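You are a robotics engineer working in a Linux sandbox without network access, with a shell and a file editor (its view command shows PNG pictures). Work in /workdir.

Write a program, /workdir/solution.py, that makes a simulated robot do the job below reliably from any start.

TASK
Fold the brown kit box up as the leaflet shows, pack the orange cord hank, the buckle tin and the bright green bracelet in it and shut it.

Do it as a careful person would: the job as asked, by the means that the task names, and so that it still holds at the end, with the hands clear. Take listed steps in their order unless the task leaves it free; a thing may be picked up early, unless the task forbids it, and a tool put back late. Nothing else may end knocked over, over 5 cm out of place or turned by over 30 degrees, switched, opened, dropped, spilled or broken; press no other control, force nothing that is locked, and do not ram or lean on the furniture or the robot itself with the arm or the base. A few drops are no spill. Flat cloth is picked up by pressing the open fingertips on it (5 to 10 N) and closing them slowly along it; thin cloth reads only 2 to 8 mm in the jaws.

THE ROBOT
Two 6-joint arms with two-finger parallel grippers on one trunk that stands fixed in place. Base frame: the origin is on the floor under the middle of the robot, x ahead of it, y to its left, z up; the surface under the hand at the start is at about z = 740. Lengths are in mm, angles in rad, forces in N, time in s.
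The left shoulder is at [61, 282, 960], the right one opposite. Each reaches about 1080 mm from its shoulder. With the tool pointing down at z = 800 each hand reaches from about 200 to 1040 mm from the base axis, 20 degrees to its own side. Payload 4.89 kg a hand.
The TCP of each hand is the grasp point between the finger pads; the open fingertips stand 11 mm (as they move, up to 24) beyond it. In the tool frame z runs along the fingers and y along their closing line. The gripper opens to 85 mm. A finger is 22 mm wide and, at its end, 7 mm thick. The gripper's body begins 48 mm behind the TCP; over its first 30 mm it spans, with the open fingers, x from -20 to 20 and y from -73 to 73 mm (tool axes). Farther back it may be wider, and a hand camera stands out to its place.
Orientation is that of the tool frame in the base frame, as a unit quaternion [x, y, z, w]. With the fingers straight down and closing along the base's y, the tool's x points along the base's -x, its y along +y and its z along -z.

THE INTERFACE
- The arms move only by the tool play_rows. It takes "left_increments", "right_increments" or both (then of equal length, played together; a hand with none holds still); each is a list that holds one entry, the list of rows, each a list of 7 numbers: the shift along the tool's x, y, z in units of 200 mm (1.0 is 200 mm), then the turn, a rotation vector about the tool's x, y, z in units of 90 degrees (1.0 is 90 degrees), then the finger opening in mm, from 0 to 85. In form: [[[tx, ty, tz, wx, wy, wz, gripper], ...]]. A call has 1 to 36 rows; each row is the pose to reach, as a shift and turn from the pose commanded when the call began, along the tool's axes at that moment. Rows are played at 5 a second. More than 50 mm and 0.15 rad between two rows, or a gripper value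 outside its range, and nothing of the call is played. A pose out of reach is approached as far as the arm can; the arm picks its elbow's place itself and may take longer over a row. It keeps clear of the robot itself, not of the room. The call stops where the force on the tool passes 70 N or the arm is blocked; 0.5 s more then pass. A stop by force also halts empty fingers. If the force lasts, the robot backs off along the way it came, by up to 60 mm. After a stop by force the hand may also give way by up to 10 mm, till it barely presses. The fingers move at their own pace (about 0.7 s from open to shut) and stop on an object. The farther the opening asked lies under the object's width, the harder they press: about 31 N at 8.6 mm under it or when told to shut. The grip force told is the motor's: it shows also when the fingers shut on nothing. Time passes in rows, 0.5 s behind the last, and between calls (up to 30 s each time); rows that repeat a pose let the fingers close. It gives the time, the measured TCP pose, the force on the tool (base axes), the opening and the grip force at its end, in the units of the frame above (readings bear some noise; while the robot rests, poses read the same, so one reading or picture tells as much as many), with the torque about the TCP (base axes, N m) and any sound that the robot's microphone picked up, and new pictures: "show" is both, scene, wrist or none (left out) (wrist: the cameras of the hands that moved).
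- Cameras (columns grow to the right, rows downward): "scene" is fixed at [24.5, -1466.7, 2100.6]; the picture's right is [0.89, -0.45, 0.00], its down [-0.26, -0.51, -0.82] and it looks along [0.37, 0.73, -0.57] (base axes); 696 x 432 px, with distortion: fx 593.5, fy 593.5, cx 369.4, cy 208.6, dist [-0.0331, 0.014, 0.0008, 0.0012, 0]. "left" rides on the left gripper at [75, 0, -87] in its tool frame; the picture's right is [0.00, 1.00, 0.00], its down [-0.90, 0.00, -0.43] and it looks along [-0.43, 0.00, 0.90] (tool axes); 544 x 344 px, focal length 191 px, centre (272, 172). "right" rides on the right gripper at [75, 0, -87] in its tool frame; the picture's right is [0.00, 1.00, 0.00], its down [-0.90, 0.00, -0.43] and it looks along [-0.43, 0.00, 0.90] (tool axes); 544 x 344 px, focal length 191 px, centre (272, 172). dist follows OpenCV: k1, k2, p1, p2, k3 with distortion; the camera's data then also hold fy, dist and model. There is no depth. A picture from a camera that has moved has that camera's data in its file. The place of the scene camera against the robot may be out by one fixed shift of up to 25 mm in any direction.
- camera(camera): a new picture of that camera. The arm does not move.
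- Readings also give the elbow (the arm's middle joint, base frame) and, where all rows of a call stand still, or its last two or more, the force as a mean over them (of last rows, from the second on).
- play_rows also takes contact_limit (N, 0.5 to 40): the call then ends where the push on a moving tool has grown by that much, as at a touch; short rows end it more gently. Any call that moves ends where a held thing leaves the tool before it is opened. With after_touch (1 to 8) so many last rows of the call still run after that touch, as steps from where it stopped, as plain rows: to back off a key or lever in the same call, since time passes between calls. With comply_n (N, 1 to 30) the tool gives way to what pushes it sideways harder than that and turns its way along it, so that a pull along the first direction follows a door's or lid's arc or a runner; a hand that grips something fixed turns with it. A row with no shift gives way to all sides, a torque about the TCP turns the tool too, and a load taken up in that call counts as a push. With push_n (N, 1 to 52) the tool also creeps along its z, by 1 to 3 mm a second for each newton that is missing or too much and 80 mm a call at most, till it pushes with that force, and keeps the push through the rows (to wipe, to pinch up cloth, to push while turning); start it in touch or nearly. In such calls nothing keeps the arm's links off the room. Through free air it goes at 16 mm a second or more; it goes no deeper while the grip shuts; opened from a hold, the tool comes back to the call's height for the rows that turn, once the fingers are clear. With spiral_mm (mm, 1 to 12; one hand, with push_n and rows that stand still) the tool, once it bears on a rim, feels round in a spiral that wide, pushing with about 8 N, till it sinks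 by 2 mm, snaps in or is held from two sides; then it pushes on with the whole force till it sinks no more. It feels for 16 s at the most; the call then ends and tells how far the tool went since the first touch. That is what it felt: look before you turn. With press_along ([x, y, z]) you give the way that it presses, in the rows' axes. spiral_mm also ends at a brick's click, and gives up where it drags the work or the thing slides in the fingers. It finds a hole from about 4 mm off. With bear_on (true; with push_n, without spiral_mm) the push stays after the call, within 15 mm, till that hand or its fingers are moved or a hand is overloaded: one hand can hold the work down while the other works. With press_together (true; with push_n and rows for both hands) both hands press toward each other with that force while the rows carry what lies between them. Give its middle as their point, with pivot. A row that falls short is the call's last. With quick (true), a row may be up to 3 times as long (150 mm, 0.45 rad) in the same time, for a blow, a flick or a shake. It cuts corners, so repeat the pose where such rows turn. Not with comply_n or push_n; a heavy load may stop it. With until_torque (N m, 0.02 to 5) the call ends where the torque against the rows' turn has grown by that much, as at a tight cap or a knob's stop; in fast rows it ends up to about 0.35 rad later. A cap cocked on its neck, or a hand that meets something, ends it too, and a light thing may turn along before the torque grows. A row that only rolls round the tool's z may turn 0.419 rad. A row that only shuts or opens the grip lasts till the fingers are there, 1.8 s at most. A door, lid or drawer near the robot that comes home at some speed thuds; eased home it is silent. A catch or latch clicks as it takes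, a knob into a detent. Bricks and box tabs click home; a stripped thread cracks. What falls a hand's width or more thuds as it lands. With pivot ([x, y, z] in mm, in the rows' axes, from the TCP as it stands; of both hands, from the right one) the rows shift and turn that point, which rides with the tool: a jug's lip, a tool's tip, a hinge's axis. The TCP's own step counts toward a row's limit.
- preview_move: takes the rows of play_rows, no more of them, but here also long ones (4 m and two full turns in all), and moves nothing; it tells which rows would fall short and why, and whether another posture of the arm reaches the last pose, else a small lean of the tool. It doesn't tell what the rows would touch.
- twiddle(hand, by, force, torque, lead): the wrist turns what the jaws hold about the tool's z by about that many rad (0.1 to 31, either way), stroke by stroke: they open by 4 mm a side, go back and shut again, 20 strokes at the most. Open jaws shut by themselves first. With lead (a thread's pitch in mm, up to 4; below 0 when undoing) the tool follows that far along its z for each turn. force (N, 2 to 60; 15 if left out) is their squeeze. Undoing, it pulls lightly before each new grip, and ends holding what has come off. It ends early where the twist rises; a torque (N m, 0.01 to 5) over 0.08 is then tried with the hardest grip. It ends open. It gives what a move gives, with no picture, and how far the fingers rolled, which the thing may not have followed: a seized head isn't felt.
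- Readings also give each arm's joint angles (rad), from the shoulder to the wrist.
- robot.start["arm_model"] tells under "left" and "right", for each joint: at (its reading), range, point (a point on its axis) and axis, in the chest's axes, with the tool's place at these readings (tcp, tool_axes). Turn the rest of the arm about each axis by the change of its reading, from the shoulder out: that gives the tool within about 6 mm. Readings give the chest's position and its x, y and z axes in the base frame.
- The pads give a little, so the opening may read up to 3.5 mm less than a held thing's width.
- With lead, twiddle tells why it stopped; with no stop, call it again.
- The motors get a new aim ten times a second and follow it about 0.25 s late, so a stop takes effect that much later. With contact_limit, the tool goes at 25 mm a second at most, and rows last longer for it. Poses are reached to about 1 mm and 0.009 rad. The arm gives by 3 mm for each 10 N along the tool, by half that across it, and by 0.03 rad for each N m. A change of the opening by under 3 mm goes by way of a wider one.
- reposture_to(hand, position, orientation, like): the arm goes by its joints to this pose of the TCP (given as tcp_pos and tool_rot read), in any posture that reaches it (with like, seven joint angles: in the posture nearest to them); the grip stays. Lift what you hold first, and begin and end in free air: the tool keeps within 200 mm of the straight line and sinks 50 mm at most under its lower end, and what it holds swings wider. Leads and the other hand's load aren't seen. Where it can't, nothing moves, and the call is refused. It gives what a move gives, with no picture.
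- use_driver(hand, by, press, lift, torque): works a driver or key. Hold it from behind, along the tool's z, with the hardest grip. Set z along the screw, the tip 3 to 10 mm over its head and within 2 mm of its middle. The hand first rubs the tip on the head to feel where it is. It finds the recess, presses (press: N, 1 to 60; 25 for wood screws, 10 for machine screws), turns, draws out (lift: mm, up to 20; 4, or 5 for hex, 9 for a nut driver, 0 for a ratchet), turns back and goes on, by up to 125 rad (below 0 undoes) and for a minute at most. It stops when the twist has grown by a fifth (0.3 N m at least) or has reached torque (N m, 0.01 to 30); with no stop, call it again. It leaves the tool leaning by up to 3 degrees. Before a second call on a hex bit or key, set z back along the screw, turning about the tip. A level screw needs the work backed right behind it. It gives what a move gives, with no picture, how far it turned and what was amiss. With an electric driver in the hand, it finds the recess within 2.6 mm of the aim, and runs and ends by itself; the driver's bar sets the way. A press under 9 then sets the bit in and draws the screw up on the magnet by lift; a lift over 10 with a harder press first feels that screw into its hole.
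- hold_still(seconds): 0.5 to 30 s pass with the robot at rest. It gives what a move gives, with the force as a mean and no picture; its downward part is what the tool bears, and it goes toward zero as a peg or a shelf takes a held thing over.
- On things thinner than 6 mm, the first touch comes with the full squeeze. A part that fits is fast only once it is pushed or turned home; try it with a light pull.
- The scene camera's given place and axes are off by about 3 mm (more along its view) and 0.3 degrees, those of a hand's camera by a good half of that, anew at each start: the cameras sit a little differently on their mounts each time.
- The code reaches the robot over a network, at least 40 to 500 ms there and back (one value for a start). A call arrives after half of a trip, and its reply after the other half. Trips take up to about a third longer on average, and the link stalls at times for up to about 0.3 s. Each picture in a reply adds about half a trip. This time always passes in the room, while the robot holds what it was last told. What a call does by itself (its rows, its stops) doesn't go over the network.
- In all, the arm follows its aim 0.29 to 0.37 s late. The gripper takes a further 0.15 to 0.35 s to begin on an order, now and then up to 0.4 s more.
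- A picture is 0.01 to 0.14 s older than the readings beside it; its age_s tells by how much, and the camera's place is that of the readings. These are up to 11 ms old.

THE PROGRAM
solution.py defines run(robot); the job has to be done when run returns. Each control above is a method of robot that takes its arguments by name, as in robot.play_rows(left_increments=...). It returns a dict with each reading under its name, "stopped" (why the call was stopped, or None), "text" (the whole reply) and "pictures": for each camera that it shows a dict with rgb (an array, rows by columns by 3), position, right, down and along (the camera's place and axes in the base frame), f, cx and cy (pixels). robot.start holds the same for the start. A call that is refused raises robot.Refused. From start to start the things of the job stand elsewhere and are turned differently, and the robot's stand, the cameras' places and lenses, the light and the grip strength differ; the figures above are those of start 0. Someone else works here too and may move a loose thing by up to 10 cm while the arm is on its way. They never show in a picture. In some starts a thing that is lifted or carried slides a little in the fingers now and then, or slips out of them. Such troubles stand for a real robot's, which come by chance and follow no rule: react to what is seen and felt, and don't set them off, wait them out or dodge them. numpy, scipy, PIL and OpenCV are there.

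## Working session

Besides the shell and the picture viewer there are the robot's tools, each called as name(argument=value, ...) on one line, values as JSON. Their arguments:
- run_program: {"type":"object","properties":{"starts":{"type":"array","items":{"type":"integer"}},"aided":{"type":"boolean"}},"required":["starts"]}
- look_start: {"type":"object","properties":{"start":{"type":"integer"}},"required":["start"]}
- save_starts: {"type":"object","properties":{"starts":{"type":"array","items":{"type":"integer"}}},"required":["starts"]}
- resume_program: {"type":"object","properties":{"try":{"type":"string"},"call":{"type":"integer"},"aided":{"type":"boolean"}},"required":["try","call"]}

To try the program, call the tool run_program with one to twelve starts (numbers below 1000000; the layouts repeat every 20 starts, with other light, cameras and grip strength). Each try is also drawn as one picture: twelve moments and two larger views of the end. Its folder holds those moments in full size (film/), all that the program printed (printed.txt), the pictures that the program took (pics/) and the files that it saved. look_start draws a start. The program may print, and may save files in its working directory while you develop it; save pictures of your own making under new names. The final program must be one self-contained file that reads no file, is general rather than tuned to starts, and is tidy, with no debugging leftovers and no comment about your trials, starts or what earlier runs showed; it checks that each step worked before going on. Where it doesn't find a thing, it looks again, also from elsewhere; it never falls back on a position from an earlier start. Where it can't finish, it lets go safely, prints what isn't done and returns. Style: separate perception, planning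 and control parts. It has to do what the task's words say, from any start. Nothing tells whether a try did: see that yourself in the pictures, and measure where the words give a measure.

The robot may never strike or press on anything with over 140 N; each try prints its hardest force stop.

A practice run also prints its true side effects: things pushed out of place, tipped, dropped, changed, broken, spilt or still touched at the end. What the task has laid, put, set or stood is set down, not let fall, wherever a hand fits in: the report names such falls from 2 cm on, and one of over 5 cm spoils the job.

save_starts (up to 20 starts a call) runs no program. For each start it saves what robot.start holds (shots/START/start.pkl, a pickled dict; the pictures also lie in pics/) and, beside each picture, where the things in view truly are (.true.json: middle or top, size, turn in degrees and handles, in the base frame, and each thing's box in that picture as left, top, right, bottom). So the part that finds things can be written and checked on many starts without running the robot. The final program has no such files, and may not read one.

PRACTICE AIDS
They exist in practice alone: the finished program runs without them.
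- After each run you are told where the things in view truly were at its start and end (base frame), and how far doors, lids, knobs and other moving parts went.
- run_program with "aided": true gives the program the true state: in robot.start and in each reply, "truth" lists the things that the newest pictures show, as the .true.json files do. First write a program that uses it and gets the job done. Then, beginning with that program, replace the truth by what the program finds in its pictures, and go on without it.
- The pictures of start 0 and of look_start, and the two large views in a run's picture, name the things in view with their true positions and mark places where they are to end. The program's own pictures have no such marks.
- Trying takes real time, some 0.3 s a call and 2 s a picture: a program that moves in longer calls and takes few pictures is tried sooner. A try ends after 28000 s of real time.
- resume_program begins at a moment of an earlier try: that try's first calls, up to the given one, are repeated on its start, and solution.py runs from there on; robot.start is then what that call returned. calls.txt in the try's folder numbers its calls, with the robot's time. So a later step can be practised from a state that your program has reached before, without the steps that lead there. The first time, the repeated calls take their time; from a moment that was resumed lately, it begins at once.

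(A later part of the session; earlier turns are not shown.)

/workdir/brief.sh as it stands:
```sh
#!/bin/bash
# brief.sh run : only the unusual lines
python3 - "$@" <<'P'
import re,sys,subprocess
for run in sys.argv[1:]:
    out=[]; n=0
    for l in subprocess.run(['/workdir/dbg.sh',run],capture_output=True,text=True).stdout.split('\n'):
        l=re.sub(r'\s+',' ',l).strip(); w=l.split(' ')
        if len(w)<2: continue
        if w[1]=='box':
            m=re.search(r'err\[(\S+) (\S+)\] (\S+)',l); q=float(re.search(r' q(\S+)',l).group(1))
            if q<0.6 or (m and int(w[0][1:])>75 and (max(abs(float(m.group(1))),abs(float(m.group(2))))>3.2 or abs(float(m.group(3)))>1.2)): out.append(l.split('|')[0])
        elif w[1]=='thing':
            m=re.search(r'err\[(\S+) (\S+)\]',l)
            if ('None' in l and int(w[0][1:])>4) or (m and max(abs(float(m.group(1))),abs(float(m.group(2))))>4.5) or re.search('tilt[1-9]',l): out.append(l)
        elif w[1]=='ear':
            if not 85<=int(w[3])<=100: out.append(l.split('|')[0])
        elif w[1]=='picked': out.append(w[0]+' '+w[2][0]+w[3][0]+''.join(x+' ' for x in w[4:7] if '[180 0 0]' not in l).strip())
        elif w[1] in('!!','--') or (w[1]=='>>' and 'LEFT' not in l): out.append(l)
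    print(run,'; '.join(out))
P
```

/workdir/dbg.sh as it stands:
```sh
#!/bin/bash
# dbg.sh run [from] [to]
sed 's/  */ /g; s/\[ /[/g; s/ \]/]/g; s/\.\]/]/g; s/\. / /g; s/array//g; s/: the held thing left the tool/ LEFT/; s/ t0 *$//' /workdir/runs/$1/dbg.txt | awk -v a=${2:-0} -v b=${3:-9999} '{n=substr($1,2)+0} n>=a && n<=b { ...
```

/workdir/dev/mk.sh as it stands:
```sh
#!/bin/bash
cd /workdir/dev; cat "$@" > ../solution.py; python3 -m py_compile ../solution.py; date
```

```bash
cd /workdir; ./brief.sh $(ls runs | grep ^047) | sed 's/#[0-9]* thing hank [lr] None true \[[^]]*\] tilt0; //g; s/stopped in row [0-9]* ([a-z]* hand) LEFT; the commanded pose is now the measured one/SLIP/g'
```

```text
047_start11 #9 tr; #128 -- roll_front; #146 >> heard: click, click; #224 br; #242 tr; #261 hl[265 0 0]; #280 -- tuck; #303 -- press_lid
047_start12 #9 hl[248 0 0]; #140 -- roll_front; #156 >> heard: click, click; #241 br; #260 tr; #279 hl[247 0 0]; #297 -- tuck; #321 -- press_lid
047_start13 #17 br; #32 box r [809 34.3] 118.7 q0.57 err[0.1 0.3] -0.3; #147 -- roll_front; #161 >> heard: click, click; #244 br; #264 tr; #284 hl[-160 0 0]; #302 -- tuck; #328 -- press_lid
047_start14 #9 br; #25 hl[-137 0 0]; #41 box r [768.7 -78.8] 80.1 q0.58 err[2.8 -0.3] 0.1; #145 -- roll_front; #163 >> heard: click, click; #242 br; #260 tr; #278 hl[-137 0 0]; #296 -- tuck; #318 -- press_lid
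047_start15 #13 thing bracelet r [773.6 -344.9] err[4.6 -1.9] z749 tilt0; #16 br; #25 thing bracelet r [781.7 -422] err[4.7 -2] z749 tilt0; #31 tr; #169 -- roll_front; #191 >> heard: click, click; #249 box r [676.9 5.2] -88.4 q0.77 err[1 -4.1] -0.4 t0 flap:52 ; #281 br; #292 thing bracelet r [712.8 12.2] err[4.8 -0.8] z752 tilt0; #302 tr; #322 hl[37 -10 0]; #336 hl[-143 0 0]; #355 -- tuck; #390 -- tuck; #416 -- press_lid
047_start16 #18 tr; #34 box r [810.1 -2.4] 112.6 q0.55 err[-0.7 -4.5] -0.4; #45 box r [727.9 0.5] 101.6 q0.55 err[-0 -4.6] -0.4; #45 box r [728.3 0.4] 101.6 q0.55 err[0.3 -4.8] -0.4; #60 box r [699.6 -2.3] 95.7 q0.59 err[0.2 -4.3] -0.3; #170 -- roll_front; #189 >> heard: click, click; #237 box l [676.8 -0.4] 90.3 q0.91 err[0.8 -3.5] 0.3 t0 flap:52 ; #270 br; #288 tr; #306 hl[155 0 0]; #324 -- tuck; #349 -- press_lid
047_start18 #16 tr; #136 -- roll_front; #150 >> heard: click, click; #194 box l [677.3 -0.1] 90.7 q0.84 err[0.3 -4.1] -0.3 t0 flap:58 ; #226 br; #246 tr; #265 hl[346 -10 0]; #279 hl[166 0 0]; #296 -- tuck; #318 -- press_lid
047_start19 #10 br[75 -10 0]; #43 box lr [686.2 -4.4] 89.2 q0.57 err[-0.7 -1.4] -0.8; #53 box lrlrlr [687.3 -3.5] 89.9 q0.51 err[0.3 -0.5] -0.1; #135 -- roll_front; #149 >> heard: click, click; #232 br; #252 tr; #271 hl[170 0 0]; #288 -- tuck; #312 -- press_lid; #325 -- press_lid; #339 -- press_lid
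047_start5 #19 br; #33 tr; #158 -- roll_front; #174 >> heard: click, click; #253 br; #271 tr; #290 hl[163 0 0]; #308 -- tuck; #331 -- press_lid
```

```bash
cd /workdir && ./dbg.sh 047_start15 355 440; echo; ./dbg.sh 047_start19 30 54;  ./dbg.sh 047_start19 308 360
```

```text
#355  thing bracelet l [711.3 11.9] err[3.3 -1.1] z752 tilt0
#355  thing tin l [632.9 10.3] err[-0.1 -0.7] z752 tilt0
#355  thing hank l [676 -43.6] err[-1 -0.6] z753 tilt0 1
#355  -- tuck
#356  B*[242.1 219] f[-0 -0.1] w0.2
#357  F*[-67.9 114.2] f[-0.1 -0.2] w0.1
#358  F*[-62.5 115.4] f[0.3 0.4] w0.1
#360  box lr [673.3 2.9] -88.4 q0.88 err[0.3 0.1] -0.4
#361  F*[-62.2 71.9] f[0.1 -0.2] w0.1
#362  F*[-60.3 40.7] f[1.3 2] w0.1
#363  F*[-60.3 35.1] f[1.1 2.1] w0.1
#364  F*[-61.1 29.2] f[0.6 1] w0.1
#365  box r [673.8 20.9] -87.9 q0.98 err[0.8 0.1] 0.1
#366  B*[280 231] f[-0.2 1.1] w70.3
#367  B*[223.9 53.8] f[0.4 -0.4] w70.3
#368  B*[104.6 63.5] f[-0.4 0.2] w70.3
#369  B*[57 56.8] f[0.5 -0.1] w70.3
#370  F*[-101.3 25.2] f[-0.2 -0.2] w0.1
#371  F*[-84.2 23.3] f[-0.2 0.3] w0.1
#372  B*[45.8 55.5] f[0.8 0.5] w70.3
#373  F*[-68.3 51.8] f[-0.1 -0.1] w0.1
#374  B*[43.8 51.7] f[0.2 -0] w70.3
#375  F*[-71.6 51.4] f[-0.3 -0.3] w0.1
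#376  B*[43.6 49.6] f[0.5 0.2] w70.3
#377  F*[-108.2 56.8] f[0.1 -0] w0.1
#389  box lr [668.2 140.6] -87.5 q0.93 err[1.2 0.5] 0.5
#390  -- tuck
#391  B*[241 217.8] f[0.9 0.5] w0.0
#392  F*[-64.6 118] f[0.4 0.5] w0.1
#394  box lr [667.8 140.2] -87.5 q0.87 err[0.7 0.8] 0.5
#395  F*[-64.2 72.9] f[-0.8 -0.2] w0.1
#396  F*[-64.3 55.6] f[1 29.1] w0.1
#397  F*[-64.2 55.6] f[0.5 27.1] w0.1
#398  F*[-63.8 55.6] f[-1.5 29.6] w0.1
#399  box r [668.1 140.2] -87.6 q0.90 err[1.1 0.9] 0.4
#400  F[-63.7 55.7] f[-1.8 29.8] w0.1 B*[279.7 228.6] f[-1.3 -0.3] w70.8
#401  F[-63.8 55.7] f[-0.7 29.3] w0.1 B*[220.7 49.8] f[1.4 0.4] w70.8
#402  F[-63.8 55.7] f[-1.7 30.4] w0.1 B*[102 62.3] f[1.1 0.6] w70.6
#403  F[-63.8 55.7] f[-1.7 29.7] w0.1 B*[55.9 56.1] f[2.2 0.6] w70.8
#404  F*[-103.7 28.3] f[-0.7 -0.2] w0.1 B[55.5 55.6] f[0.9 2.3] w70.8
#405  F*[-87.1 27.6] f[-3.3 1.6] w0.1 B[55.9 55.4] f[1.6 0.3] w70.8
#406  F[-87.9 26.6] f[-5.2 0.2] w0.1 B*[45 53.7] f[5.5 -0] w70.4
#407  >> row 11 (right hand) LEFT
#409  F*[-71.2 52.8] f[-3.3 -0.1] w0.1 B[48 59.1] f[2.2 8.1] w72.2
#410  F[-70.9 53.2] f[-2.2 0] w0.1 B*[45 54.5] f[2.1 8.8] w62.5
#411  F*[-74.5 52.2] f[-2.2 -0.1] w0.1 B[45.5 53.4] f[1.4 3.4] w71.4
#412  F[-74.8 52] f[-2.3 -0.9] w0.1 B*[44.2 51.1] f[1.8 4.7] w71.4
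#413  >> row 4 (right hand) LEFT
#415  F*[-111.4 57.8] f[-0.1 -0] w0.1 B[42.5 48.9] f[1.2 2.6] w70.7
#416  -- press_lid
#417  F*[-36.7 87.8] f[-0.4 0.1] w0.1 B[48.8 48.7] f[1.7 2.5] w70.8
#419  F*[-37.8 51.1] f[0.1 0.4] w0.1
#429  box lr [668.6 152.9] -87.6 q0.95 err[1.7 -0.8] 0.4
#431  end fw=89 iw=85 lfe=90 lid=94 lf=86 rfe=90 rlw=94 rs=90 wt=94 cpu 18

#32  box lr [708.4 1.2] 89.5 q0.60 err[0.4 -1.8] -0.5
#35  box r [708.4 4.8] 90.4 q0.81 err[0.4 1.8] 0.4
#37  felt 739.69
#43  box lr [686.2 -4.4] 89.2 q0.57 err[-0.7 -1.4] -0.8
#53  box lrlrlr [687.3 -3.5] 89.9 q0.51 err[0.3 -0.5] -0.1
#53  calib [687.4 -3.2 739.5] 89.92 [0.3 -1.4 -0.2 2 0.9 -0.1] [-1 0.9 0.2 -2.5 1.1 1]
#308  B*[42.3 52.6] f[2.5 5.8] w71.6 F[-74.9 52.7] f[-3 -0.4] w0.0
#309  >> row 4 (left hand) LEFT
#311  B[43.2 48.7] f[0.6 2.1] w70.2 F*[-109.8 58.7] f[-0 0.1] w0.0
#312  -- press_lid
#313  F*[-36.9 87.8] f[0.6 -0.5] w0.0
#315  F*[-38.1 51.2] f[-0 -0] w0.0
#324  box lr [680.8 -13.3] 89.8 q0.95 err[0.8 -0.3] -0.2
#325  -- press_lid
#326  F*[-40.2 89.2] f[-0.8 1] w0.0
#328  F*[-38.8 52] f[-0 -0.1] w0.0
#338  box lr [680.9 -13.7] 89.8 q0.96 err[0.9 -0.7] -0.2
#339  -- press_lid
#340  F*[-37.6 88.8] f[-0 -0.5] w0.0
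#342  F*[-38.3 51] f[-0.1 0] w0.0
#352  box lr [681.1 -13.7] 89.9 q0.95 err[1.1 -0.6] -0.1
#354  end wt=94 cpu 18
```

View /workdir/runs/047_start15/film.png

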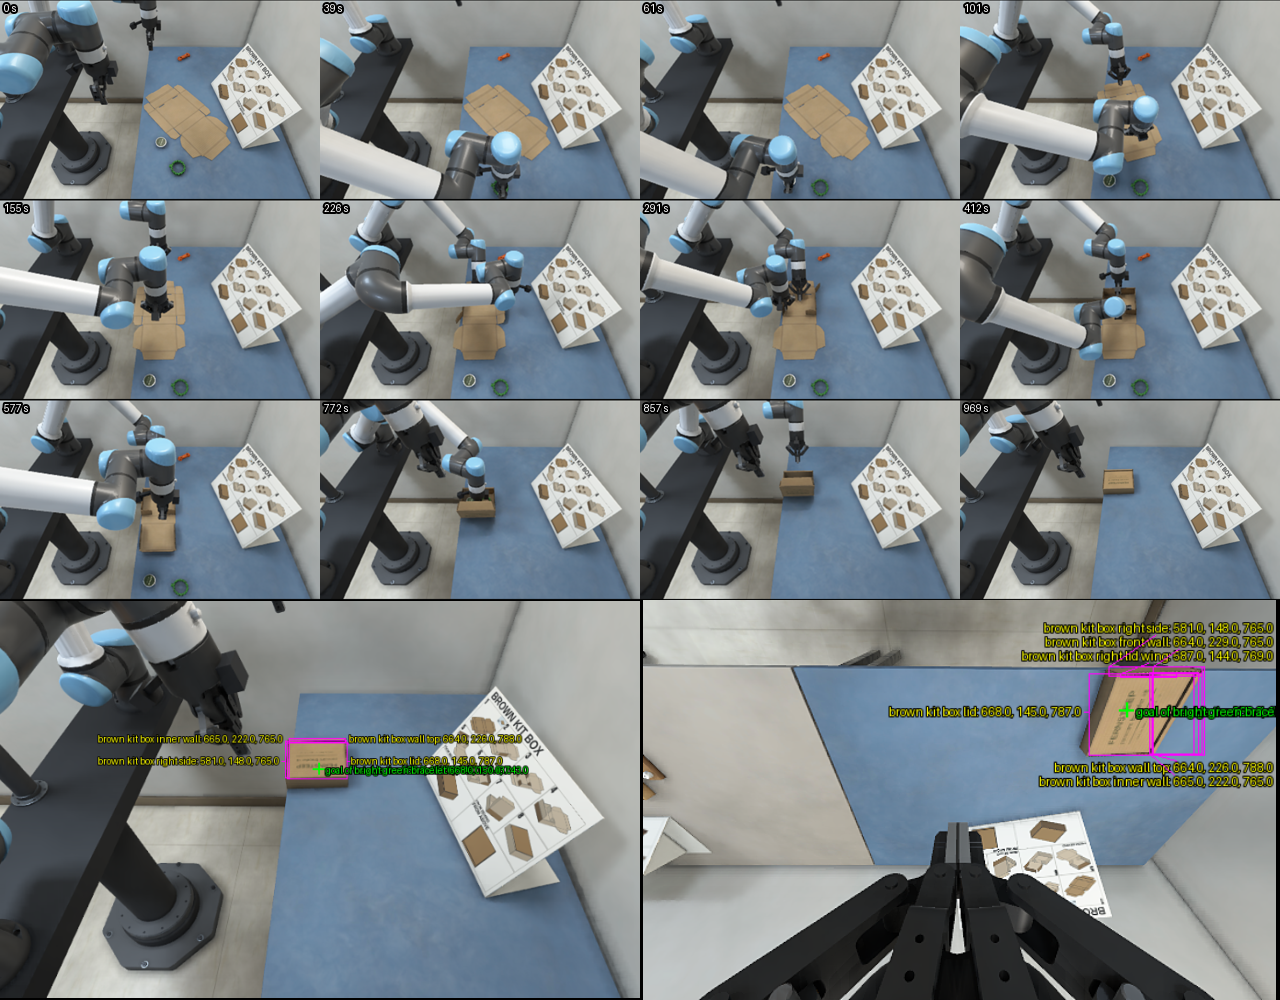

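```bash
cd /workdir && wc -l src/*.py && cat src/s4_job.py
```

```text
  193 src/s0_geometry.py
  328 src/s1_perception.py
  357 src/s2_planning.py
  135 src/s3_control.py
  581 src/s4_job.py
   15 src/x_roll.py
   12 src/x_slide.py
    2 src/x_trace.py
   85 src/z_debug.py
 1708 total
# ======================================================================================
# The job, step by step
# ======================================================================================

class Job:
    def __init__(self, robot):
        self.robot, self.arms, self.eyes = robot, Arms(robot), Eyes(robot)
        self.table_z = 740.0        # roughly, until the fingers have felt it
        self.table = self.reach = self.box = None
        self.things = {}
        self.holding = None         # the hand that holds the box down
        self.carried = None         # the grasp, while a thing is in it

    def steps(self):
        return [('finding the box and the things', self.survey),
                ('making room', self.make_room),
                ('laying the blank to hand', self.lay_out),
                ('folding the sides', self.fold_sides),
                ('folding the ears', self.fold_ears),
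                ('locking the front wall', self.fold_front),
                ("folding the lid's wings and flap", self.fold_lid),
                ('raising the back wall', self.raise_back),
                *((f'packing the {name}', lambda name=name: self.pack(name)) for name in PLACES),
                ('checking the contents', self.check_contents),
                ('shutting the lid', self.shut)]

    # ---- shared moves -----------------------------------------------------------------

    def free_hands(self):
        return [hand for hand in HANDS if hand != self.holding]

    def travel(self, goals, clearance=110):
        if self.holding in goals:
            self.holding = None
        self.arms.travel(goals, self.table_z + clearance)

    def stand_back(self, hands=HANDS):
        self.travel({hand: overview(hand, self.table_z) for hand in hands}, 150)

    def draw_back(self, hands):
        """Lets go of any card and backs the hands off along their fingers."""
        for hand in hands:
            if self.arms.width(hand) > 2:
                self.arms.grip(hand, min(85, self.arms.width(hand) + 12))
            aim = self.arms.aim[hand]
            self.arms.move(hand, aim.moved(-70 * aim.R[:, 2]), step=12)

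    def persist(self, act, worked, complaint, tries=3):
        """Acts until a look shows that it worked."""
        for attempt in range(tries):
            try:
                act(attempt)
            except Stopped:
                self.draw_back(self.free_hands())
            if worked():
                return
        raise Setback(complaint)

    # ---- looking ----------------------------------------------------------------------

    def survey(self):
        self.stand_back()
        views = self.eyes.views()
        self.table = Table(views, self.table_z)
        self.reach = Reach(self.robot.start, self.table)
        self.find_box(views)
        for name in KINDS:
            seen = [(np.linalg.norm(thing.centre - view.position), thing) for view in views
                    if (thing := find_thing(view, name, self.table_z))]
            if seen:
                self.things[name] = min(seen, key=lambda pair: pair[0])[1]
            else:
                self.search(name)

    def lookouts(self, hand):
        """Places from which this hand sees its half of the table."""
        yield overview(hand, self.table_z)
        for x, y in ((700, 40), (740, 330), (930, 330), (930, 100)):
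            target = np.array([x, y * SIDE[hand], self.table_z])
            yield self.reach.first(hand, [viewpoint(target, 380, lean=lean) for lean in (0, 15, 30)])

    def find_box(self, views, loose=()):
        """Searches these pictures for the box, and if need be takes others from elsewhere."""
        elsewhere = ((hand, pose) for hand in self.free_hands() for pose in self.lookouts(hand))
        while True:
            rough = search_box(views, self.table, self.box)
            box, found = locate_box(views, rough, loose) if rough else (None, 0)
            if found > 0.55:
                self.box = box
                return
            hand, pose = next(elsewhere, (None, None))
            if not hand:
                raise Setback('the box is not to be seen as it should be')
            self.travel({hand: pose}, 250)
            views = [self.eyes.view(hand)]
            self.stand_back([hand])

    def observe(self, *loose, hands=None):
        """Measures the box's place and the `loose` folds anew; returns how far it has moved."""
        was, views = self.box, self.eyes.views(hands or self.free_hands())
        box, found = locate_box(views, was, loose)
        if found > 0.55:
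            self.box = box
        else:
            self.find_box(views, loose)
        return max(np.linalg.norm(self.box.point(0, v) - was.point(0, v)) for v in (-100, 200))

    def watch(self, hand, v, clearance=110):
        self.travel({hand: viewpoint(self.box.point(0, v), 330)}, clearance)

    def note(self, thing):
        u, v, _ = self.box.local(thing.centre)
        floor = CARD if abs(u) < 86 and abs(v) < 76 else 0
        self.things[thing.name] = thing._replace(centre=np.array([*thing.centre[:2], self.table_z + floor]))

    def search(self, name):
        """Looks for a thing from one place after another."""
        for hand in sorted(HANDS, key=lambda hand: -SIDE[hand] * (self.things[name].centre[1] if name in self.things else 0)):
            for pose in self.lookouts(hand):
                self.travel({hand: pose}, 250)
                thing = find_thing(self.eyes.view(hand), name, self.table_z)
                if thing:
                    break
            self.stand_back([hand])
            if thing:
                return self.note(thing)
        raise Setback(f'the {name} is not to be found')

    # ---- picking up and setting down --------------------------------------------------

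    def others(self, name):
        return [thing for thing in self.things.values() if thing.name != name]

    def pick(self, name):
        """Takes the thing in a hand, after a last look from just above it."""
        for _ in range(6):
            thing = self.things[name]
            grasp = plan_grasp(thing, self.reach, obstacles(self.table, self.box, self.others(name)))
            hand, back = grasp.hand, -grasp.pose.R[:, 2]
            if self.arms.aim[OTHER[hand]].p[2] < self.table_z + 400:
                self.stand_back([OTHER[hand]])
            hover = hovering(grasp.pose)
            self.travel({hand: hover}, 150)
            seen = find_thing(self.eyes.view(hand), name, thing.centre[2], near=thing.centre)
            if not seen:
                self.search(name)
                continue
            self.note(seen)
            turn = wrap(seen.heading - thing.heading, 180) if name == 'hank' else 0
            if np.linalg.norm(seen.centre - thing.centre) > 14 or abs(turn) > 14:
                continue
            grasp = grasp._replace(heading=grasp.heading + turn)
            grasp = grasp._replace(pose=gripping_pose(name, self.things[name].centre, *grasp[2:], grasp.pose.grip))
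            self.arms.move(hand, grasp.pose.moved(55 * back), rest=2)
            if not self.arms.move(hand, grasp.pose, step=5, touch=10):
                self.arms.grip(hand, 0)
                if 0.6 * KINDS[name].width < self.arms.width(hand) < min(KINDS[name].length, 1.4 * KINDS[name].width) + 3:
                    self.carried = grasp
                    return grasp
                self.arms.grip(hand, grasp.pose.grip)
            self.arms.move(hand, hover.gripping(grasp.pose.grip), step=20)
        raise Setback(f'the {name} could not be gripped')

    def carry(self, name, points, turn=0.0):
        """Carries the thing's underside through these points, turning it after the first."""
        grasp, start = self.carried, self.things[name].centre
        turns = [rotation(UP, turn if i else 0) for i in range(len(points))]
        self.arms.move(grasp.hand, *(Pose(point + R @ (grasp.pose.p - start), R @ grasp.pose.R)
                                     for point, R in zip(points, turns)), step=20, carrying=True)

    def set_down(self, depth):
        """Lowers the carried thing until it is borne, about `depth` below, and lets it go."""
        hand = self.carried.hand
        above = self.arms.aim[hand]
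        if not self.arms.move(hand, above.moved(-UP * (depth - 8)), step=5, touch=6, carrying=True):
            self.arms.move(hand, above.moved(-UP * (depth + 6)), step=1.5, touch=3, carrying=True)
        self.arms.grip(hand, min(85, self.arms.width(hand) + 9))
        self.carried = None
        aim = self.arms.aim[hand]
        self.arms.move(hand, aim.moved(-70 * aim.R[:, 2]), step=15)

    def put(self, name, place, route, turn=0.0):
        """Carries the thing along `route`, sets it down at `place` and looks where it then lies,
        also if it slipped out on the way."""
        hand = self.carried.hand
        try:
            self.carry(name, route, turn)
            self.set_down(route[-1][2] - place[2])
        except Stopped:
            place = self.arms.measured(hand).tip
            self.let_go()
        self.arms.grip(hand, 85)
        seen = find_thing(self.eyes.view(hand), name, self.table_z, near=place)
        if seen:
            self.note(seen)
        else:
            self.search(name)

    def let_go(self):
        """Ends a carry where it is: what is still in the fingers is set down."""
        hand = self.carried.hand
        self.arms.wait(1.0)
        if self.arms.width(hand) > 8:
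            self.set_down(max(10, self.arms.measured(hand).tip[2] - self.table_z))
        else:
            self.carried = None
            self.arms.move(hand, self.arms.aim[hand].moved(UP * 50), step=15)

    def park(self, name, home):
        """Sets the carried thing down where it is out of the way and easy to take."""
        thing = self.things[name]
        spot = parking_spot(thing, self.carried, self.reach, self.table, self.box, home, self.others(name))
        self.put(name, spot, [thing.centre + UP * 30, spot + UP * 30])

    def make_room(self):
        home = work_place(self.table, self.box)
        for _ in range(8):
            name = next((name for name, thing in self.things.items()
                         if in_the_way(thing.centre, KINDS[name].length / 2, self.box, home)), None)
            if not name:
                return
            self.pick(name)
            self.park(name, home)
        raise Setback('the things could not be moved out of the way')

    # ---- holding and sliding the box --------------------------------------------------

    def lay_out(self):
        """Slides the blank to the work place, then matches the cameras to each other on it."""
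        for within in (7, 7, 7, 8, 10, 13, 16, 20):
            self.stand_back()
            self.observe()
            home = work_place(self.table, self.box)
            if max(np.linalg.norm(self.box.origin - home.origin), 3 * abs(wrap(self.box.heading - home.heading))) < within:
                return self.calibrate()
            if any(in_the_way(thing.centre, KINDS[name].length / 2, self.box, home) for name, thing in self.things.items()):
                self.make_room()
                self.stand_back()
            self.slide(home)
        raise Setback('the blank would not slide to the work place')

    def slide(self, home):
        """Both hands press on the blank and draw it along."""
        places = {self.box.front_hand: -100, self.box.back_hand: 230}
        sways = {hand: next((sway for sway in (0, 12, 24) if self.reach.allows(
            hand, holder(self.box, hand, v, lean=15, sway=sway).moved(UP * 60))), 36) for hand, v in places.items()}

        def fingers(box):
            return {hand: holder(box, hand, v, lean=15, sway=sways[hand]) for hand, v in places.items()}

        self.travel({hand: pose.moved(UP * 60) for hand, pose in fingers(self.box).items()})
        if self.observe(hands=[self.box.front_hand]) > 15:
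            return
        self.arms.play({hand: [pose.moved(UP * 15)] for hand, pose in fingers(self.box).items()})
        self.arms.press(fingers(self.box), 20)
        self.feel_table()
        steps = [fingers(box) for box in slide_route(self.box, work_place(self.table, self.box))]
        self.arms.play({hand: [pressing(step[hand], 20) for step in steps] for hand in HANDS}, rest=2)
        self.arms.play({hand: [steps[-1][hand].moved(UP * 15)] for hand in HANDS}, step=15)
        self.box = home

    def feel_table(self):
        """Takes the table's height from the fingers that press on the flat card."""
        heights = [pose.tip[2] - HALF_X * abs(pose.R[2, 0]) - HALF_Y * abs(pose.R[2, 1]) - CARD + 0.4
                   for hand in HANDS if self.arms.force(hand)[2] > 8 for pose in [self.arms.measured(hand)]]
        if heights:
            self.table_z = self.table.z = self.box.origin[2] = np.mean(heights)

    def calibrate(self):
        views = []
        for heading in (90, 180, 270):
            self.travel({hand: viewpoint(self.box.point(0, v), 280, heading)
                         for hand, v in ((self.box.front_hand, -110), (self.box.back_hand, 230))})
            views += self.eyes.views()
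        self.box = fit_edges(views, locate_box(views, self.box)[0], calibrate=True)[0]

    def hold(self, hand, v, force, watch_at, z=CARD, lean=35, clearance=110):
        """One hand holds the box down at `v`, once a look from above shows it still there;
        the other watches."""
        for _ in range(3):
            self.watch(OTHER[hand], watch_at, clearance)
            self.travel({hand: holder(self.box, hand, v, z, lean).moved(UP * 60)}, clearance)
            if self.observe() < 15:
                break
        pose = holder(self.box, hand, v, z, lean)
        self.arms.move(hand, pose.moved(UP * 15))
        self.arms.press({hand: pose}, force)
        self.arms.bear([hand], force)
        self.holding = hand
        self.observe()

    # ---- folding ----------------------------------------------------------------------

    def catch_edge(self, hand, crease, push, below):
        """Pushes the fingers against a flat panel's cut edge till they hold it by friction, and
        raises it a little. Returns how far they push in, and the panel's angle."""
        edge, angle = crease.point(crease.length, 0) - UP * below, np.degrees(np.arcsin(10 / crease.length))
        for attempt in range(3):
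            self.travel({hand: crease.finger(edge + 9 * crease.out + UP * 12)}, 15 if attempt else 110)
            bite = 0.36 * push
            self.arms.move(hand, *(crease.finger(edge + gap * crease.out) for gap in (7, 3, -bite)), step=3, rest=3)
            for _ in range(3):
                lacking = push - self.arms.force(hand) @ crease.out
                if lacking < 2:
                    break
                bite += min(0.4 * lacking, 3)
                self.arms.move(hand, crease.finger(edge - bite * crease.out), step=3, rest=3)
            self.arms.move(hand, *crease.lifting(bite, below, (angle / 2, angle)), step=2, rest=3)
            if self.arms.force(hand) @ crease.out > 3:
                return bite, angle
        raise Stopped('the edge slipped off the fingers')

    def fold(self, hand, fold, further):
        """Lifts a panel off the table and presses it so far over that it springs back to its place."""
        start, over = self.box.folds[fold.name], fold.over + further
        crease = Crease(self.box, fold.name, fold.pressed)
        if start < 15:
            caught = Crease(self.box, fold.name, fold.caught)
            below = 3.0 if self.table.margin(caught.point(caught.length, 0)) < 1 else 1.5
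            bite, angle = self.catch_edge(hand, caught, 15, below)
            self.arms.move(hand, *caught.lifting(bite, below, np.linspace(angle, 58, 9)[1:]))
            self.arms.move(hand, *(caught.finger(caught.point(caught.length + 12, a, 0)) for a in (58, 25)), step=10)
            path = crease.pushing_over(28, over, fold.radius)
        else:
            path = crease.pushing_over(start, over, fold.radius)
            self.travel({hand: path[0].moved(4 * crease.out)})
        self.arms.move(hand, *path, step=8, rest=1)
        for _ in range(3):
            short = path[-1].p - self.arms.measured(hand).p
            if abs(short[2]) < 0.7:
                break
            self.arms.move(hand, self.arms.aim[hand].moved(1.2 * short), rest=1)
        self.arms.wait(6)
        self.arms.move(hand, *crease.letting_up(over, fold.radius), step=15)
        drooping = {name: -32 for name, panel in PANELS.items() if panel.parent == fold.name}
        self.box = self.box.folded({fold.name: fold.rest} | drooping)

    def fold_each(self, folds, watch_at):
        hand = self.box.back_hand
        for fold in folds:
            def stands():
                self.watch(hand, watch_at)
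                self.observe(fold.name)
                return self.box.folds[fold.name] >= fold.least

            self.persist(lambda attempt: self.fold(hand, fold, 4 * attempt), stands, f'the {fold.name} does not stay up')
            self.box = self.box.folded({fold.name: fold.rest})

    def fold_sides(self):
        self.hold(self.box.front_hand, -28, 40, watch_at=150)
        self.fold_each(SIDES, watch_at=150)

    def fold_ear(self, hand, su, sv, gap):
        """Swings an ear in and squeezes it toward its side wall, so that it springs back square."""
        sweep, (astride, squeeze) = ear_sweep(self.box, su, sv), ear_pinch(self.box, su, sv, gap)
        self.travel({hand: sweep[0]}, 75)
        if self.arms.move(hand, *sweep[1:], step=10, touch=12):
            raise Stopped('the ear did not give way')
        self.arms.move(hand, *astride, step=10)
        self.arms.move(hand, *squeeze, step=4, rest=15)
        self.arms.move(hand, squeeze[-1].moved(UP * 30), squeeze[-1].moved(UP * 100), step=12)

    def fold_ears(self):
        for sv, hand in ((BACK, self.box.back_hand), (FRONT, self.box.front_hand)):
            if sv == FRONT:
                self.hold(self.box.back_hand, 40, 45, watch_at=-150)
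            for su in (FAR, NEAR):
                name = ear_name(su, sv)

                def square():
                    angle = fold_by_outline([self.eyes.view(self.holding)], self.box, name, np.arange(-10, 130, 5))
                    self.box = self.box.folded({name: angle})
                    return angle >= 80

                self.persist(lambda attempt: self.fold_ear(hand, su, sv, 14 - 1.5 * attempt), square,
                             f'the {name} does not stay in')
                self.box = self.box.folded({name: 92})

    def lift_front(self):
        """Takes the front panels off the table by their cut edge and bends their creases."""
        hand, box = self.box.front_hand, self.box
        crease = Crease(box, 'front wall', length=98.5)
        bite, angle = self.catch_edge(hand, crease, 14, 1.5)
        self.arms.move(hand, *crease.lifting(bite, 1.5, np.linspace(angle, 55, 9)[1:]),
                       crease.finger(box.point(0, -110, 80)), crease.finger(box.point(0, -78, 78)), step=12, rest=12)
        self.arms.move(hand, crease.finger(box.point(0, -185, 80)), step=25)

    def roll_front(self):
        """Raises the front wall and rolls the inner wall over the ears till the two lie together."""
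        hand = self.box.front_hand
        draw, roll, squeeze = rolling_paths(self.box)
        self.travel({hand: draw[0]}, 80)
        self.arms.move(hand, *draw[1:], step=10)
        self.arms.move(hand, *roll, step=4, turn=0.06, rest=2)
        if self.arms.width(hand) > roll[-1].grip + 5:
            raise Stopped('the inner wall is jammed between the fingers')
        for pose in squeeze:
            self.arms.move(hand, pose, step=1, rest=1)
            if self.arms.width(hand) < 11:
                self.arms.grip(hand, 16, rest=2)
                self.arms.grip(hand, 30, rest=3)
                return self.arms.move(hand, self.arms.aim[hand].moved(UP * 80))
        raise Stopped('the inner wall does not come up to the front wall')

    def seat_tabs(self):
        """Presses on the rolled wall, in its middle and if need be over each tab, till both click home."""
        hand = self.box.front_hand
        for u in (0, -47, 47):
            top = Pose.at_tip(self.box.point(u, -71, RIM + 0.5), self.box.tool(270))
            self.travel({hand: top.moved(UP * 15)}, 70 if u else 110)
            self.arms.press({hand: top}, 30)
            if self.arms.clicks >= 2:
                return

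    def fold_front(self):
        hand = self.box.front_hand

        def lock(_):
            self.arms.clicks = 0
            if self.box.folds['front wall'] == 0:
                self.lift_front()
            self.roll_front()
            self.seat_tabs()

        def locked():
            self.watch(hand, -150)
            views = [self.eyes.view(hand)]
            self.box = max(front_states(self.box, FRONT_LOCKED, *FRONT_LOOSE), key=lambda box: agreement(views, box))
            return self.box.folds['inner wall'] == 90

        self.watch(hand, -150)
        self.observe()
        self.persist(lock, locked, 'the front wall does not lock', tries=4)
        self.observe()

    def fold_lid(self):
        self.hold(self.box.front_hand, 155, 40, watch_at=310, lean=33, clearance=130)
        self.fold_each(LID_FOLDS, watch_at=310)

    def hold_rim(self):
        self.hold(self.box.front_hand, -73, 30, watch_at=240, z=RIM, clearance=230)

    def bend_back(self):
        """Lifts the lid by its flap till the back wall has stood upright, then bends the lid forward."""
        hand, box = self.box.back_hand, self.box
        start = box.folds['back wall']
        if start < 30:
            self.travel({hand: flap_pinch(box, start, 56, 40)})
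            self.arms.move(hand, flap_pinch(box, start, 56), step=10)
            self.arms.move(hand, flap_pinch(box, start, 30), flap_pinch(box, start, 0), rest=3)
            if self.arms.width(hand) < 2:
                raise Stopped('the flap is not in the fingers')
            self.box = box.folded({'back wall': 45})
            self.arms.move(hand, *(flap_pinch(box, a, 0) for a in np.linspace(start, 90, 17)[1:]), step=12, rest=15)
            self.arms.move(hand, *(flap_pinch(box, a, 0) for a in np.linspace(90, 45, 7)[1:]), step=15)
            if self.arms.width(hand) < 2:
                raise Stopped('the flap slipped out')
            self.arms.move(hand, *[flap_pinch(box, 45, 40)] * 3, flap_pinch(box, 45, 40, 60), step=15)
        push, leave = lid_bending_paths(box)
        self.arms.move(hand, *push[:2])
        self.arms.move(hand, *push[2:], step=12, rest=15)
        self.arms.move(hand, *leave, step=25)
        self.box = box.folded({'back wall': 46, 'lid': 21})

    def raise_back(self):
        def raised():
            self.stand_back([self.box.back_hand])
            self.observe('back wall', 'lid', hands=HANDS)
            return self.box.folds['back wall'] > 35 and self.box.folds['lid'] > 10

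        self.hold_rim()
        self.persist(lambda _: self.bend_back(), raised, 'the back wall does not stay raised')
        self.stand_back()

    # ---- packing ----------------------------------------------------------------------

    def pack(self, name):
        for _ in range(6):
            grasp = self.pick(name)
            turn = wrap(heading_of(self.box.way(-1, 0)) - grasp.heading)
            if grasp.lean or grasp.sway or abs(turn) > 130:
                self.park(name, self.box)
                continue
            self.observe(hands=[OTHER[grasp.hand]])
            place = self.box.point(*PLACES[name], CARD)
            self.put(name, place, carry_route(self.box, self.things[name].centre, place), turn)
            self.stand_back([grasp.hand])
            self.observe()
            if lies_packed(self.box, self.things[name]):
                return
        raise Setback(f'the {name} does not lie in the box as it should')

    def check_contents(self):
        hand = self.box.front_hand
        for _ in range(3):
            self.watch(hand, -15, 230)
            view = self.eyes.view(hand)
            self.stand_back([hand])
            seen = {name: find_thing(view, name, self.table_z + CARD, near=self.box.origin) for name in PLACES}
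            missing = [name for name, thing in seen.items() if not (thing and lies_packed(self.box, thing))]
            if not missing:
                return
            for name in missing:
                self.search(name)
                if not lies_packed(self.box, self.things[name]):
                    self.pack(name)

    # ---- shutting ---------------------------------------------------------------------

    def tuck(self):
        """The back hand bends the lid down while the front hand guides the flap in behind the wall."""
        self.hold_rim()
        box, move = self.box, self.arms.move
        front, back = box.front_hand, box.back_hand
        approach = lid_approach(box)
        self.travel({back: approach[0]}, 230)
        move(back, *approach[1:3], turn=0.1)
        move(back, *approach[3:], step=10, turn=0.08)
        move(back, lid_straddle(box, 25, (90, 32)), lid_straddle(box, 40, (78.5, 28)),
             lid_straddle(box, 51, (78.5, 29)), step=7, turn=0.06, rest=2)
        self.holding = None
        move(front, holder(box, front, -73, RIM + 4), *(pusher(box, v, z, 35) for v, z in ((-92, 70), (-98, 55), (-95, 34))), step=14)
        move(front, pusher(box, -78, 32, 35), step=4, rest=1)
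        move(back, lid_straddle(box, 58, (77.5, 38)), lid_straddle(box, 70), step=4, turn=0.05, rest=2)
        move(front, *flap_sweep(box), step=3, rest=2)
        move(back, lid_straddle(box, 74), lid_straddle(box, 78), step=2, turn=0.03, rest=2)
        move(front, pusher(box, -64, 56.5, 20), step=3)
        move(back, lid_straddle(box, 82), step=2, turn=0.03, rest=1)
        move(front, pusher(box, -100, 62, 20), step=5, rest=3)
        self.box = likeliest([self.eyes.view(front)], lid_states(box, *FLAP_IN, *FLAP_OUT), steps=(4, 2))

    def press_lid(self):
        box, front = self.box, self.box.front_hand
        self.travel({front: pusher(box, -28, 92, 20)}, 110)
        self.arms.move(front, pusher(box, -28, 55, 20), step=2, rest=25)

    def shut(self):
        def flap_is_in():
            return lid_end(self.box)[1] < 90 and self.box.folds['flap'] > 80

        def close(_):
            if not flap_is_in():
                self.tuck()
            if flap_is_in():
                self.press_lid()
            for hand, away in ((self.box.back_hand, 60), (self.box.front_hand, -60)):
                self.arms.move(hand, self.arms.aim[hand].moved(self.box.way(0, away, 80)), step=8)

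        def is_shut():
            self.stand_back([self.box.back_hand])
            self.travel({self.box.front_hand: viewpoint(self.box.point(0, -40, 25), 220, lean=35)}, 230)
            self.arms.wait(5)
            self.box = likeliest(self.eyes.views(), lid_states(self.box, *LID_SHUT, *FLAP_IN, *LID_SPRUNG))
            self.observe()
            self.stand_back()
            return lid_end(self.box)[1] < RIM + 8

        self.persist(close, is_shut, 'the lid does not stay shut', tries=5)

    def give_up(self):
        """Sets down what is carried and takes the hands clear."""
        if self.carried:
            self.let_go()
        self.draw_back([hand for hand in HANDS if self.arms.aim[hand].p[2] < self.table_z + 200])
        self.stand_back()


def run(robot):
    job = Job(robot)
    steps = job.steps()
    for number, (what, step) in enumerate(steps):
        try:
            step()
        except (Setback, robot.Refused) as reason:
            print(f'Stopped while {what}: {reason}. Not done:', ', '.join(name for name, _ in steps[number:]))
            try:
                job.give_up()
            except (Setback, robot.Refused) as reason:
                print(f'The hands could not be taken clear: {reason}')
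            return
    print('The box is folded, packed and shut.')
```

```bash
cd /workdir && cat src/s3_control.py && cat mk.sh dbg.sh brief.sh
```

```text
# ======================================================================================
# Control: moving the arms
# ======================================================================================

class Stopped(Setback):
    """A move that ended early: the tool met something, or lost what it carried."""


class Arms:
    """Plays paths of absolute poses, and keeps track of what was commanded."""
    ROWS = 36

    def __init__(self, robot):
        self.robot, self.clicks = robot, 0
        self.last = robot.hold_still(seconds=0.5)
        self.aim = {hand: self.measured(hand).gripping(np.clip(self.width(hand), 0, 85)) for hand in HANDS}

    def measured(self, hand):
        return Pose(self.last[hand + '_tcp_pos'], Rot.from_quat(self.last[hand + '_tool_rot']).as_matrix())

    def force(self, hand):
        return np.array(self.last.get(hand + '_mean force') or self.last[hand + '_wrist_force'])

    def width(self, hand):
        return self.last[hand + '_gripper_width']

    def wait(self, seconds):
        self.last = self.robot.hold_still(seconds=seconds)

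    def _rows(self, hand, path, step, turn):
        rows, a = [], self.aim[hand]
        for b in path:
            if abs(b.grip - a.grip) < 3:        # so small a change would go by way of a wider opening
                b = b.gripping(a.grip)
            spin = Rot.from_matrix(a.R.T @ b.R).as_rotvec()
            count = max(1, int(np.ceil(max(np.linalg.norm(b.p - a.p) / step, np.linalg.norm(spin) / turn) - 1e-6)))
            rows += [Pose(a.p + (b.p - a.p) * part, a.R @ Rot.from_rotvec(spin * part).as_matrix(), b.grip)
                     for part in np.linspace(0, 1, count + 1)[1:]]
            a = b
        return rows

    def _send(self, rows, **options):
        for hand, poses in rows.items():
            a = self.aim[hand]
            options[hand + '_increments'] = [[
                [*(a.R.T @ (b.p - a.p) / 200).tolist(),
                 *(Rot.from_matrix(a.R.T @ b.R).as_rotvec() / (np.pi / 2)).tolist(), b.grip] for b in poses]]
        self.last = self.robot.play_rows(**options)
        self.clicks += self.last['text'].count('click')
        stopped = self.last['stopped']
        if stopped:
            self.wait(0.8)
        for hand in HANDS:
            aim, now = rows[hand][-1] if hand in rows else self.aim[hand], self.measured(hand)
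            fell_short = np.linalg.norm(now.p - aim.p) > 6 + 1.5 * GIVE * np.linalg.norm(self.force(hand))
            self.aim[hand] = now.gripping(aim.grip) if stopped or fell_short else aim
        return stopped

    def play(self, paths, step=40.0, turn=0.14, rest=0, touch=None, carrying=False):
        """Moves each hand in `paths` through its poses, by `step` mm and `turn` rad a row at most,
        and stays for `rest` rows. Returns whether a touch of `touch` N ended it. Card that slips
        past the fingers stops a call too; unless something is being carried, the move goes on."""
        rows = {hand: self._rows(hand, path, step, turn) for hand, path in paths.items()}
        count = max(map(len, rows.values())) + rest
        rows = {hand: poses + poses[-1:] * (count - len(poses)) for hand, poses in rows.items()}
        idle = {hand: self.aim[hand] for hand in HANDS if hand not in rows}
        options = {'contact_limit': touch} if touch else {}
        for _ in range(count // self.ROWS + 12):
            stopped = self._send({hand: poses[:self.ROWS] for hand, poses in rows.items()}, **options)
            if stopped and (carrying or 'left the tool' not in stopped):
                if idle:
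                    self._send({hand: self._rows(hand, [pose, pose], 25.0, 0.14) for hand, pose in idle.items()})
                if touch and 'as was asked' in stopped:
                    return True
                raise Stopped(stopped)
            row = re.search(r'row (\d+)', stopped or '')
            done = max(1, int(row.group(1)) - 1) if row else 1 if stopped else self.ROWS
            rows = {hand: poses[done:] or (poses[-1:] if stopped else []) for hand, poses in rows.items()}
            count = max(map(len, rows.values()))
            if not count:
                return False
            if stopped:
                rows.update({hand: [pose] * count for hand, pose in idle.items()})
            bridges = {hand: self._rows(hand, poses[:1], 25.0 if hand in idle else min(45.0, 2 * step), 0.14)
                       for hand, poses in rows.items()}
            longest = max(map(len, bridges.values()))
            rows = {hand: bridge + bridge[-1:] * (longest - len(bridge)) + rows[hand][1:] for hand, bridge in bridges.items()}
        raise Stopped('the move was stopped again and again')

    def move(self, hand, *path, **options):
        return self.play({hand: path}, **options)

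    def grip(self, hand, opening, rest=4):
        self.move(hand, self.aim[hand].gripping(opening), rest=rest)

    def bear(self, hands, force):
        """Shifts the hands until each presses straight down with this force."""
        for _ in range(2):
            errors = {hand: self.force(hand) - UP * force for hand in hands}
            if max(map(np.linalg.norm, errors.values())) < 3:
                break
            self.play({hand: [self.aim[hand].moved(np.clip(0.85 * GIVE * error, -6, 6))]
                       for hand, error in errors.items()}, step=4, rest=2)

    def press(self, poses, force):
        """From just above, presses the fingers on what lies at these poses."""
        self.play({hand: [pose.moved(UP * 3), pressing(pose, force)] for hand, pose in poses.items()}, step=4, rest=2)

    @staticmethod
    def _roll(hand, pose):
        """The heading back along the arm (the middle of the wrist's range), and the camera's from it."""
        reach = pose.p[:2] - 150 * pose.R[:2, 2] - [60, 420 * SIDE[hand]]
        back = heading_of(reach) + 180 + SIDE[hand] * np.degrees(np.arcsin(min(1, 130 / np.linalg.norm(reach))))
        upright = Rot.align_vectors([-UP], [pose.R[:, 2]])[0].apply(pose.R[:, 0])
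        return back, wrap(heading_of(upright) - back)

    def _route(self, hand, goal, height):
        a = self.aim[hand].moved(UP * max(0.0, height - self.aim[hand].tip[2]))
        b = goal.moved(UP * max(0.0, height - goal.tip[2]))
        (back_a, roll_a), (back_b, roll_b) = self._roll(hand, a), self._roll(hand, b)
        if abs(roll_a - roll_b) < 150:
            return [a, b, goal]
        heading = back_a + wrap(back_b - back_a) / 2 + (roll_a + roll_b) / 2
        return [a, Pose.at_tip((a.tip + b.tip) / 2, tool_axes(heading), goal.grip), b, goal]

    def travel(self, goals, height):
        """Through free air: up till the fingertips are at `height`, across while turning the way
        that the wrist allows, and down."""
        self.play({hand: self._route(hand, goal, height) for hand, goal in goals.items()})
        missed = {hand: [goal] for hand, goal in goals.items() if np.linalg.norm(self.measured(hand).p - goal.p) > 2.5}
        if missed:
            self.aim.update({hand: self.measured(hand).gripping(goals[hand].grip) for hand in missed})
            self.play(missed)


#!/bin/bash
cd /workdir/src; if [ "$1" = final ]; then cat s?_*.py > ../solution.py; else cat s?_*.py z_debug.py "$@" > ../solution.py; fi; python3 -m py_compile ../solution.py; wc -l ../solution.py; date
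#!/bin/bash
# dbg.sh run [from] [to]
sed 's/  */ /g; s/\[ /[/g; s/ \]/]/g; s/\.\]/]/g; s/\. / /g; s/array//g; s/: the held thing left the tool/ LEFT/; s/ t0 *$//' /workdir/runs/$1/dbg.txt | awk -v a=${2:-0} -v b=${3:-9999} '{n=substr($1,2)+0} n>=a && n<=b {$2=""; print}' | cut -c1-180
#!/bin/bash
# brief.sh run : only the unusual lines
python3 - "$@" <<'P'
import re,sys,subprocess
for run in sys.argv[1:]:
    out=[]; n=0
    for l in subprocess.run(['/workdir/dbg.sh',run],capture_output=True,text=True).stdout.split('\n'):
        l=re.sub(r'\s+',' ',l).strip(); w=l.split(' ')
        if len(w)<2: continue
        if w[1]=='box':
            m=re.search(r'err\[(\S+) (\S+)\] (\S+)',l); q=float(re.search(r' q(\S+)',l).group(1))
            if q<0.6 or (m and int(w[0][1:])>75 and (max(abs(float(m.group(1))),abs(float(m.group(2))))>3.2 or abs(float(m.group(3)))>1.2)): out.append(l.split('|')[0])
        elif w[1]=='thing':
            m=re.search(r'err\[(\S+) (\S+)\]',l)
            if ('None' in l and int(w[0][1:])>4) or (m and max(abs(float(m.group(1))),abs(float(m.group(2))))>4.5) or re.search('tilt[1-9]',l): out.append(l)
        elif w[1]=='ear':
            if not 85<=int(w[3])<=100: out.append(l.split('|')[0])
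        elif w[1]=='picked': out.append(w[0]+' '+w[2][0]+w[3][0]+''.join(x+' ' for x in w[4:7] if '[180 0 0]' not in l).strip())
        elif w[1] in('!!','--') or (w[1]=='>>' and 'LEFT' not in l): out.append(l)
    print(run,'; '.join(out))
P
```

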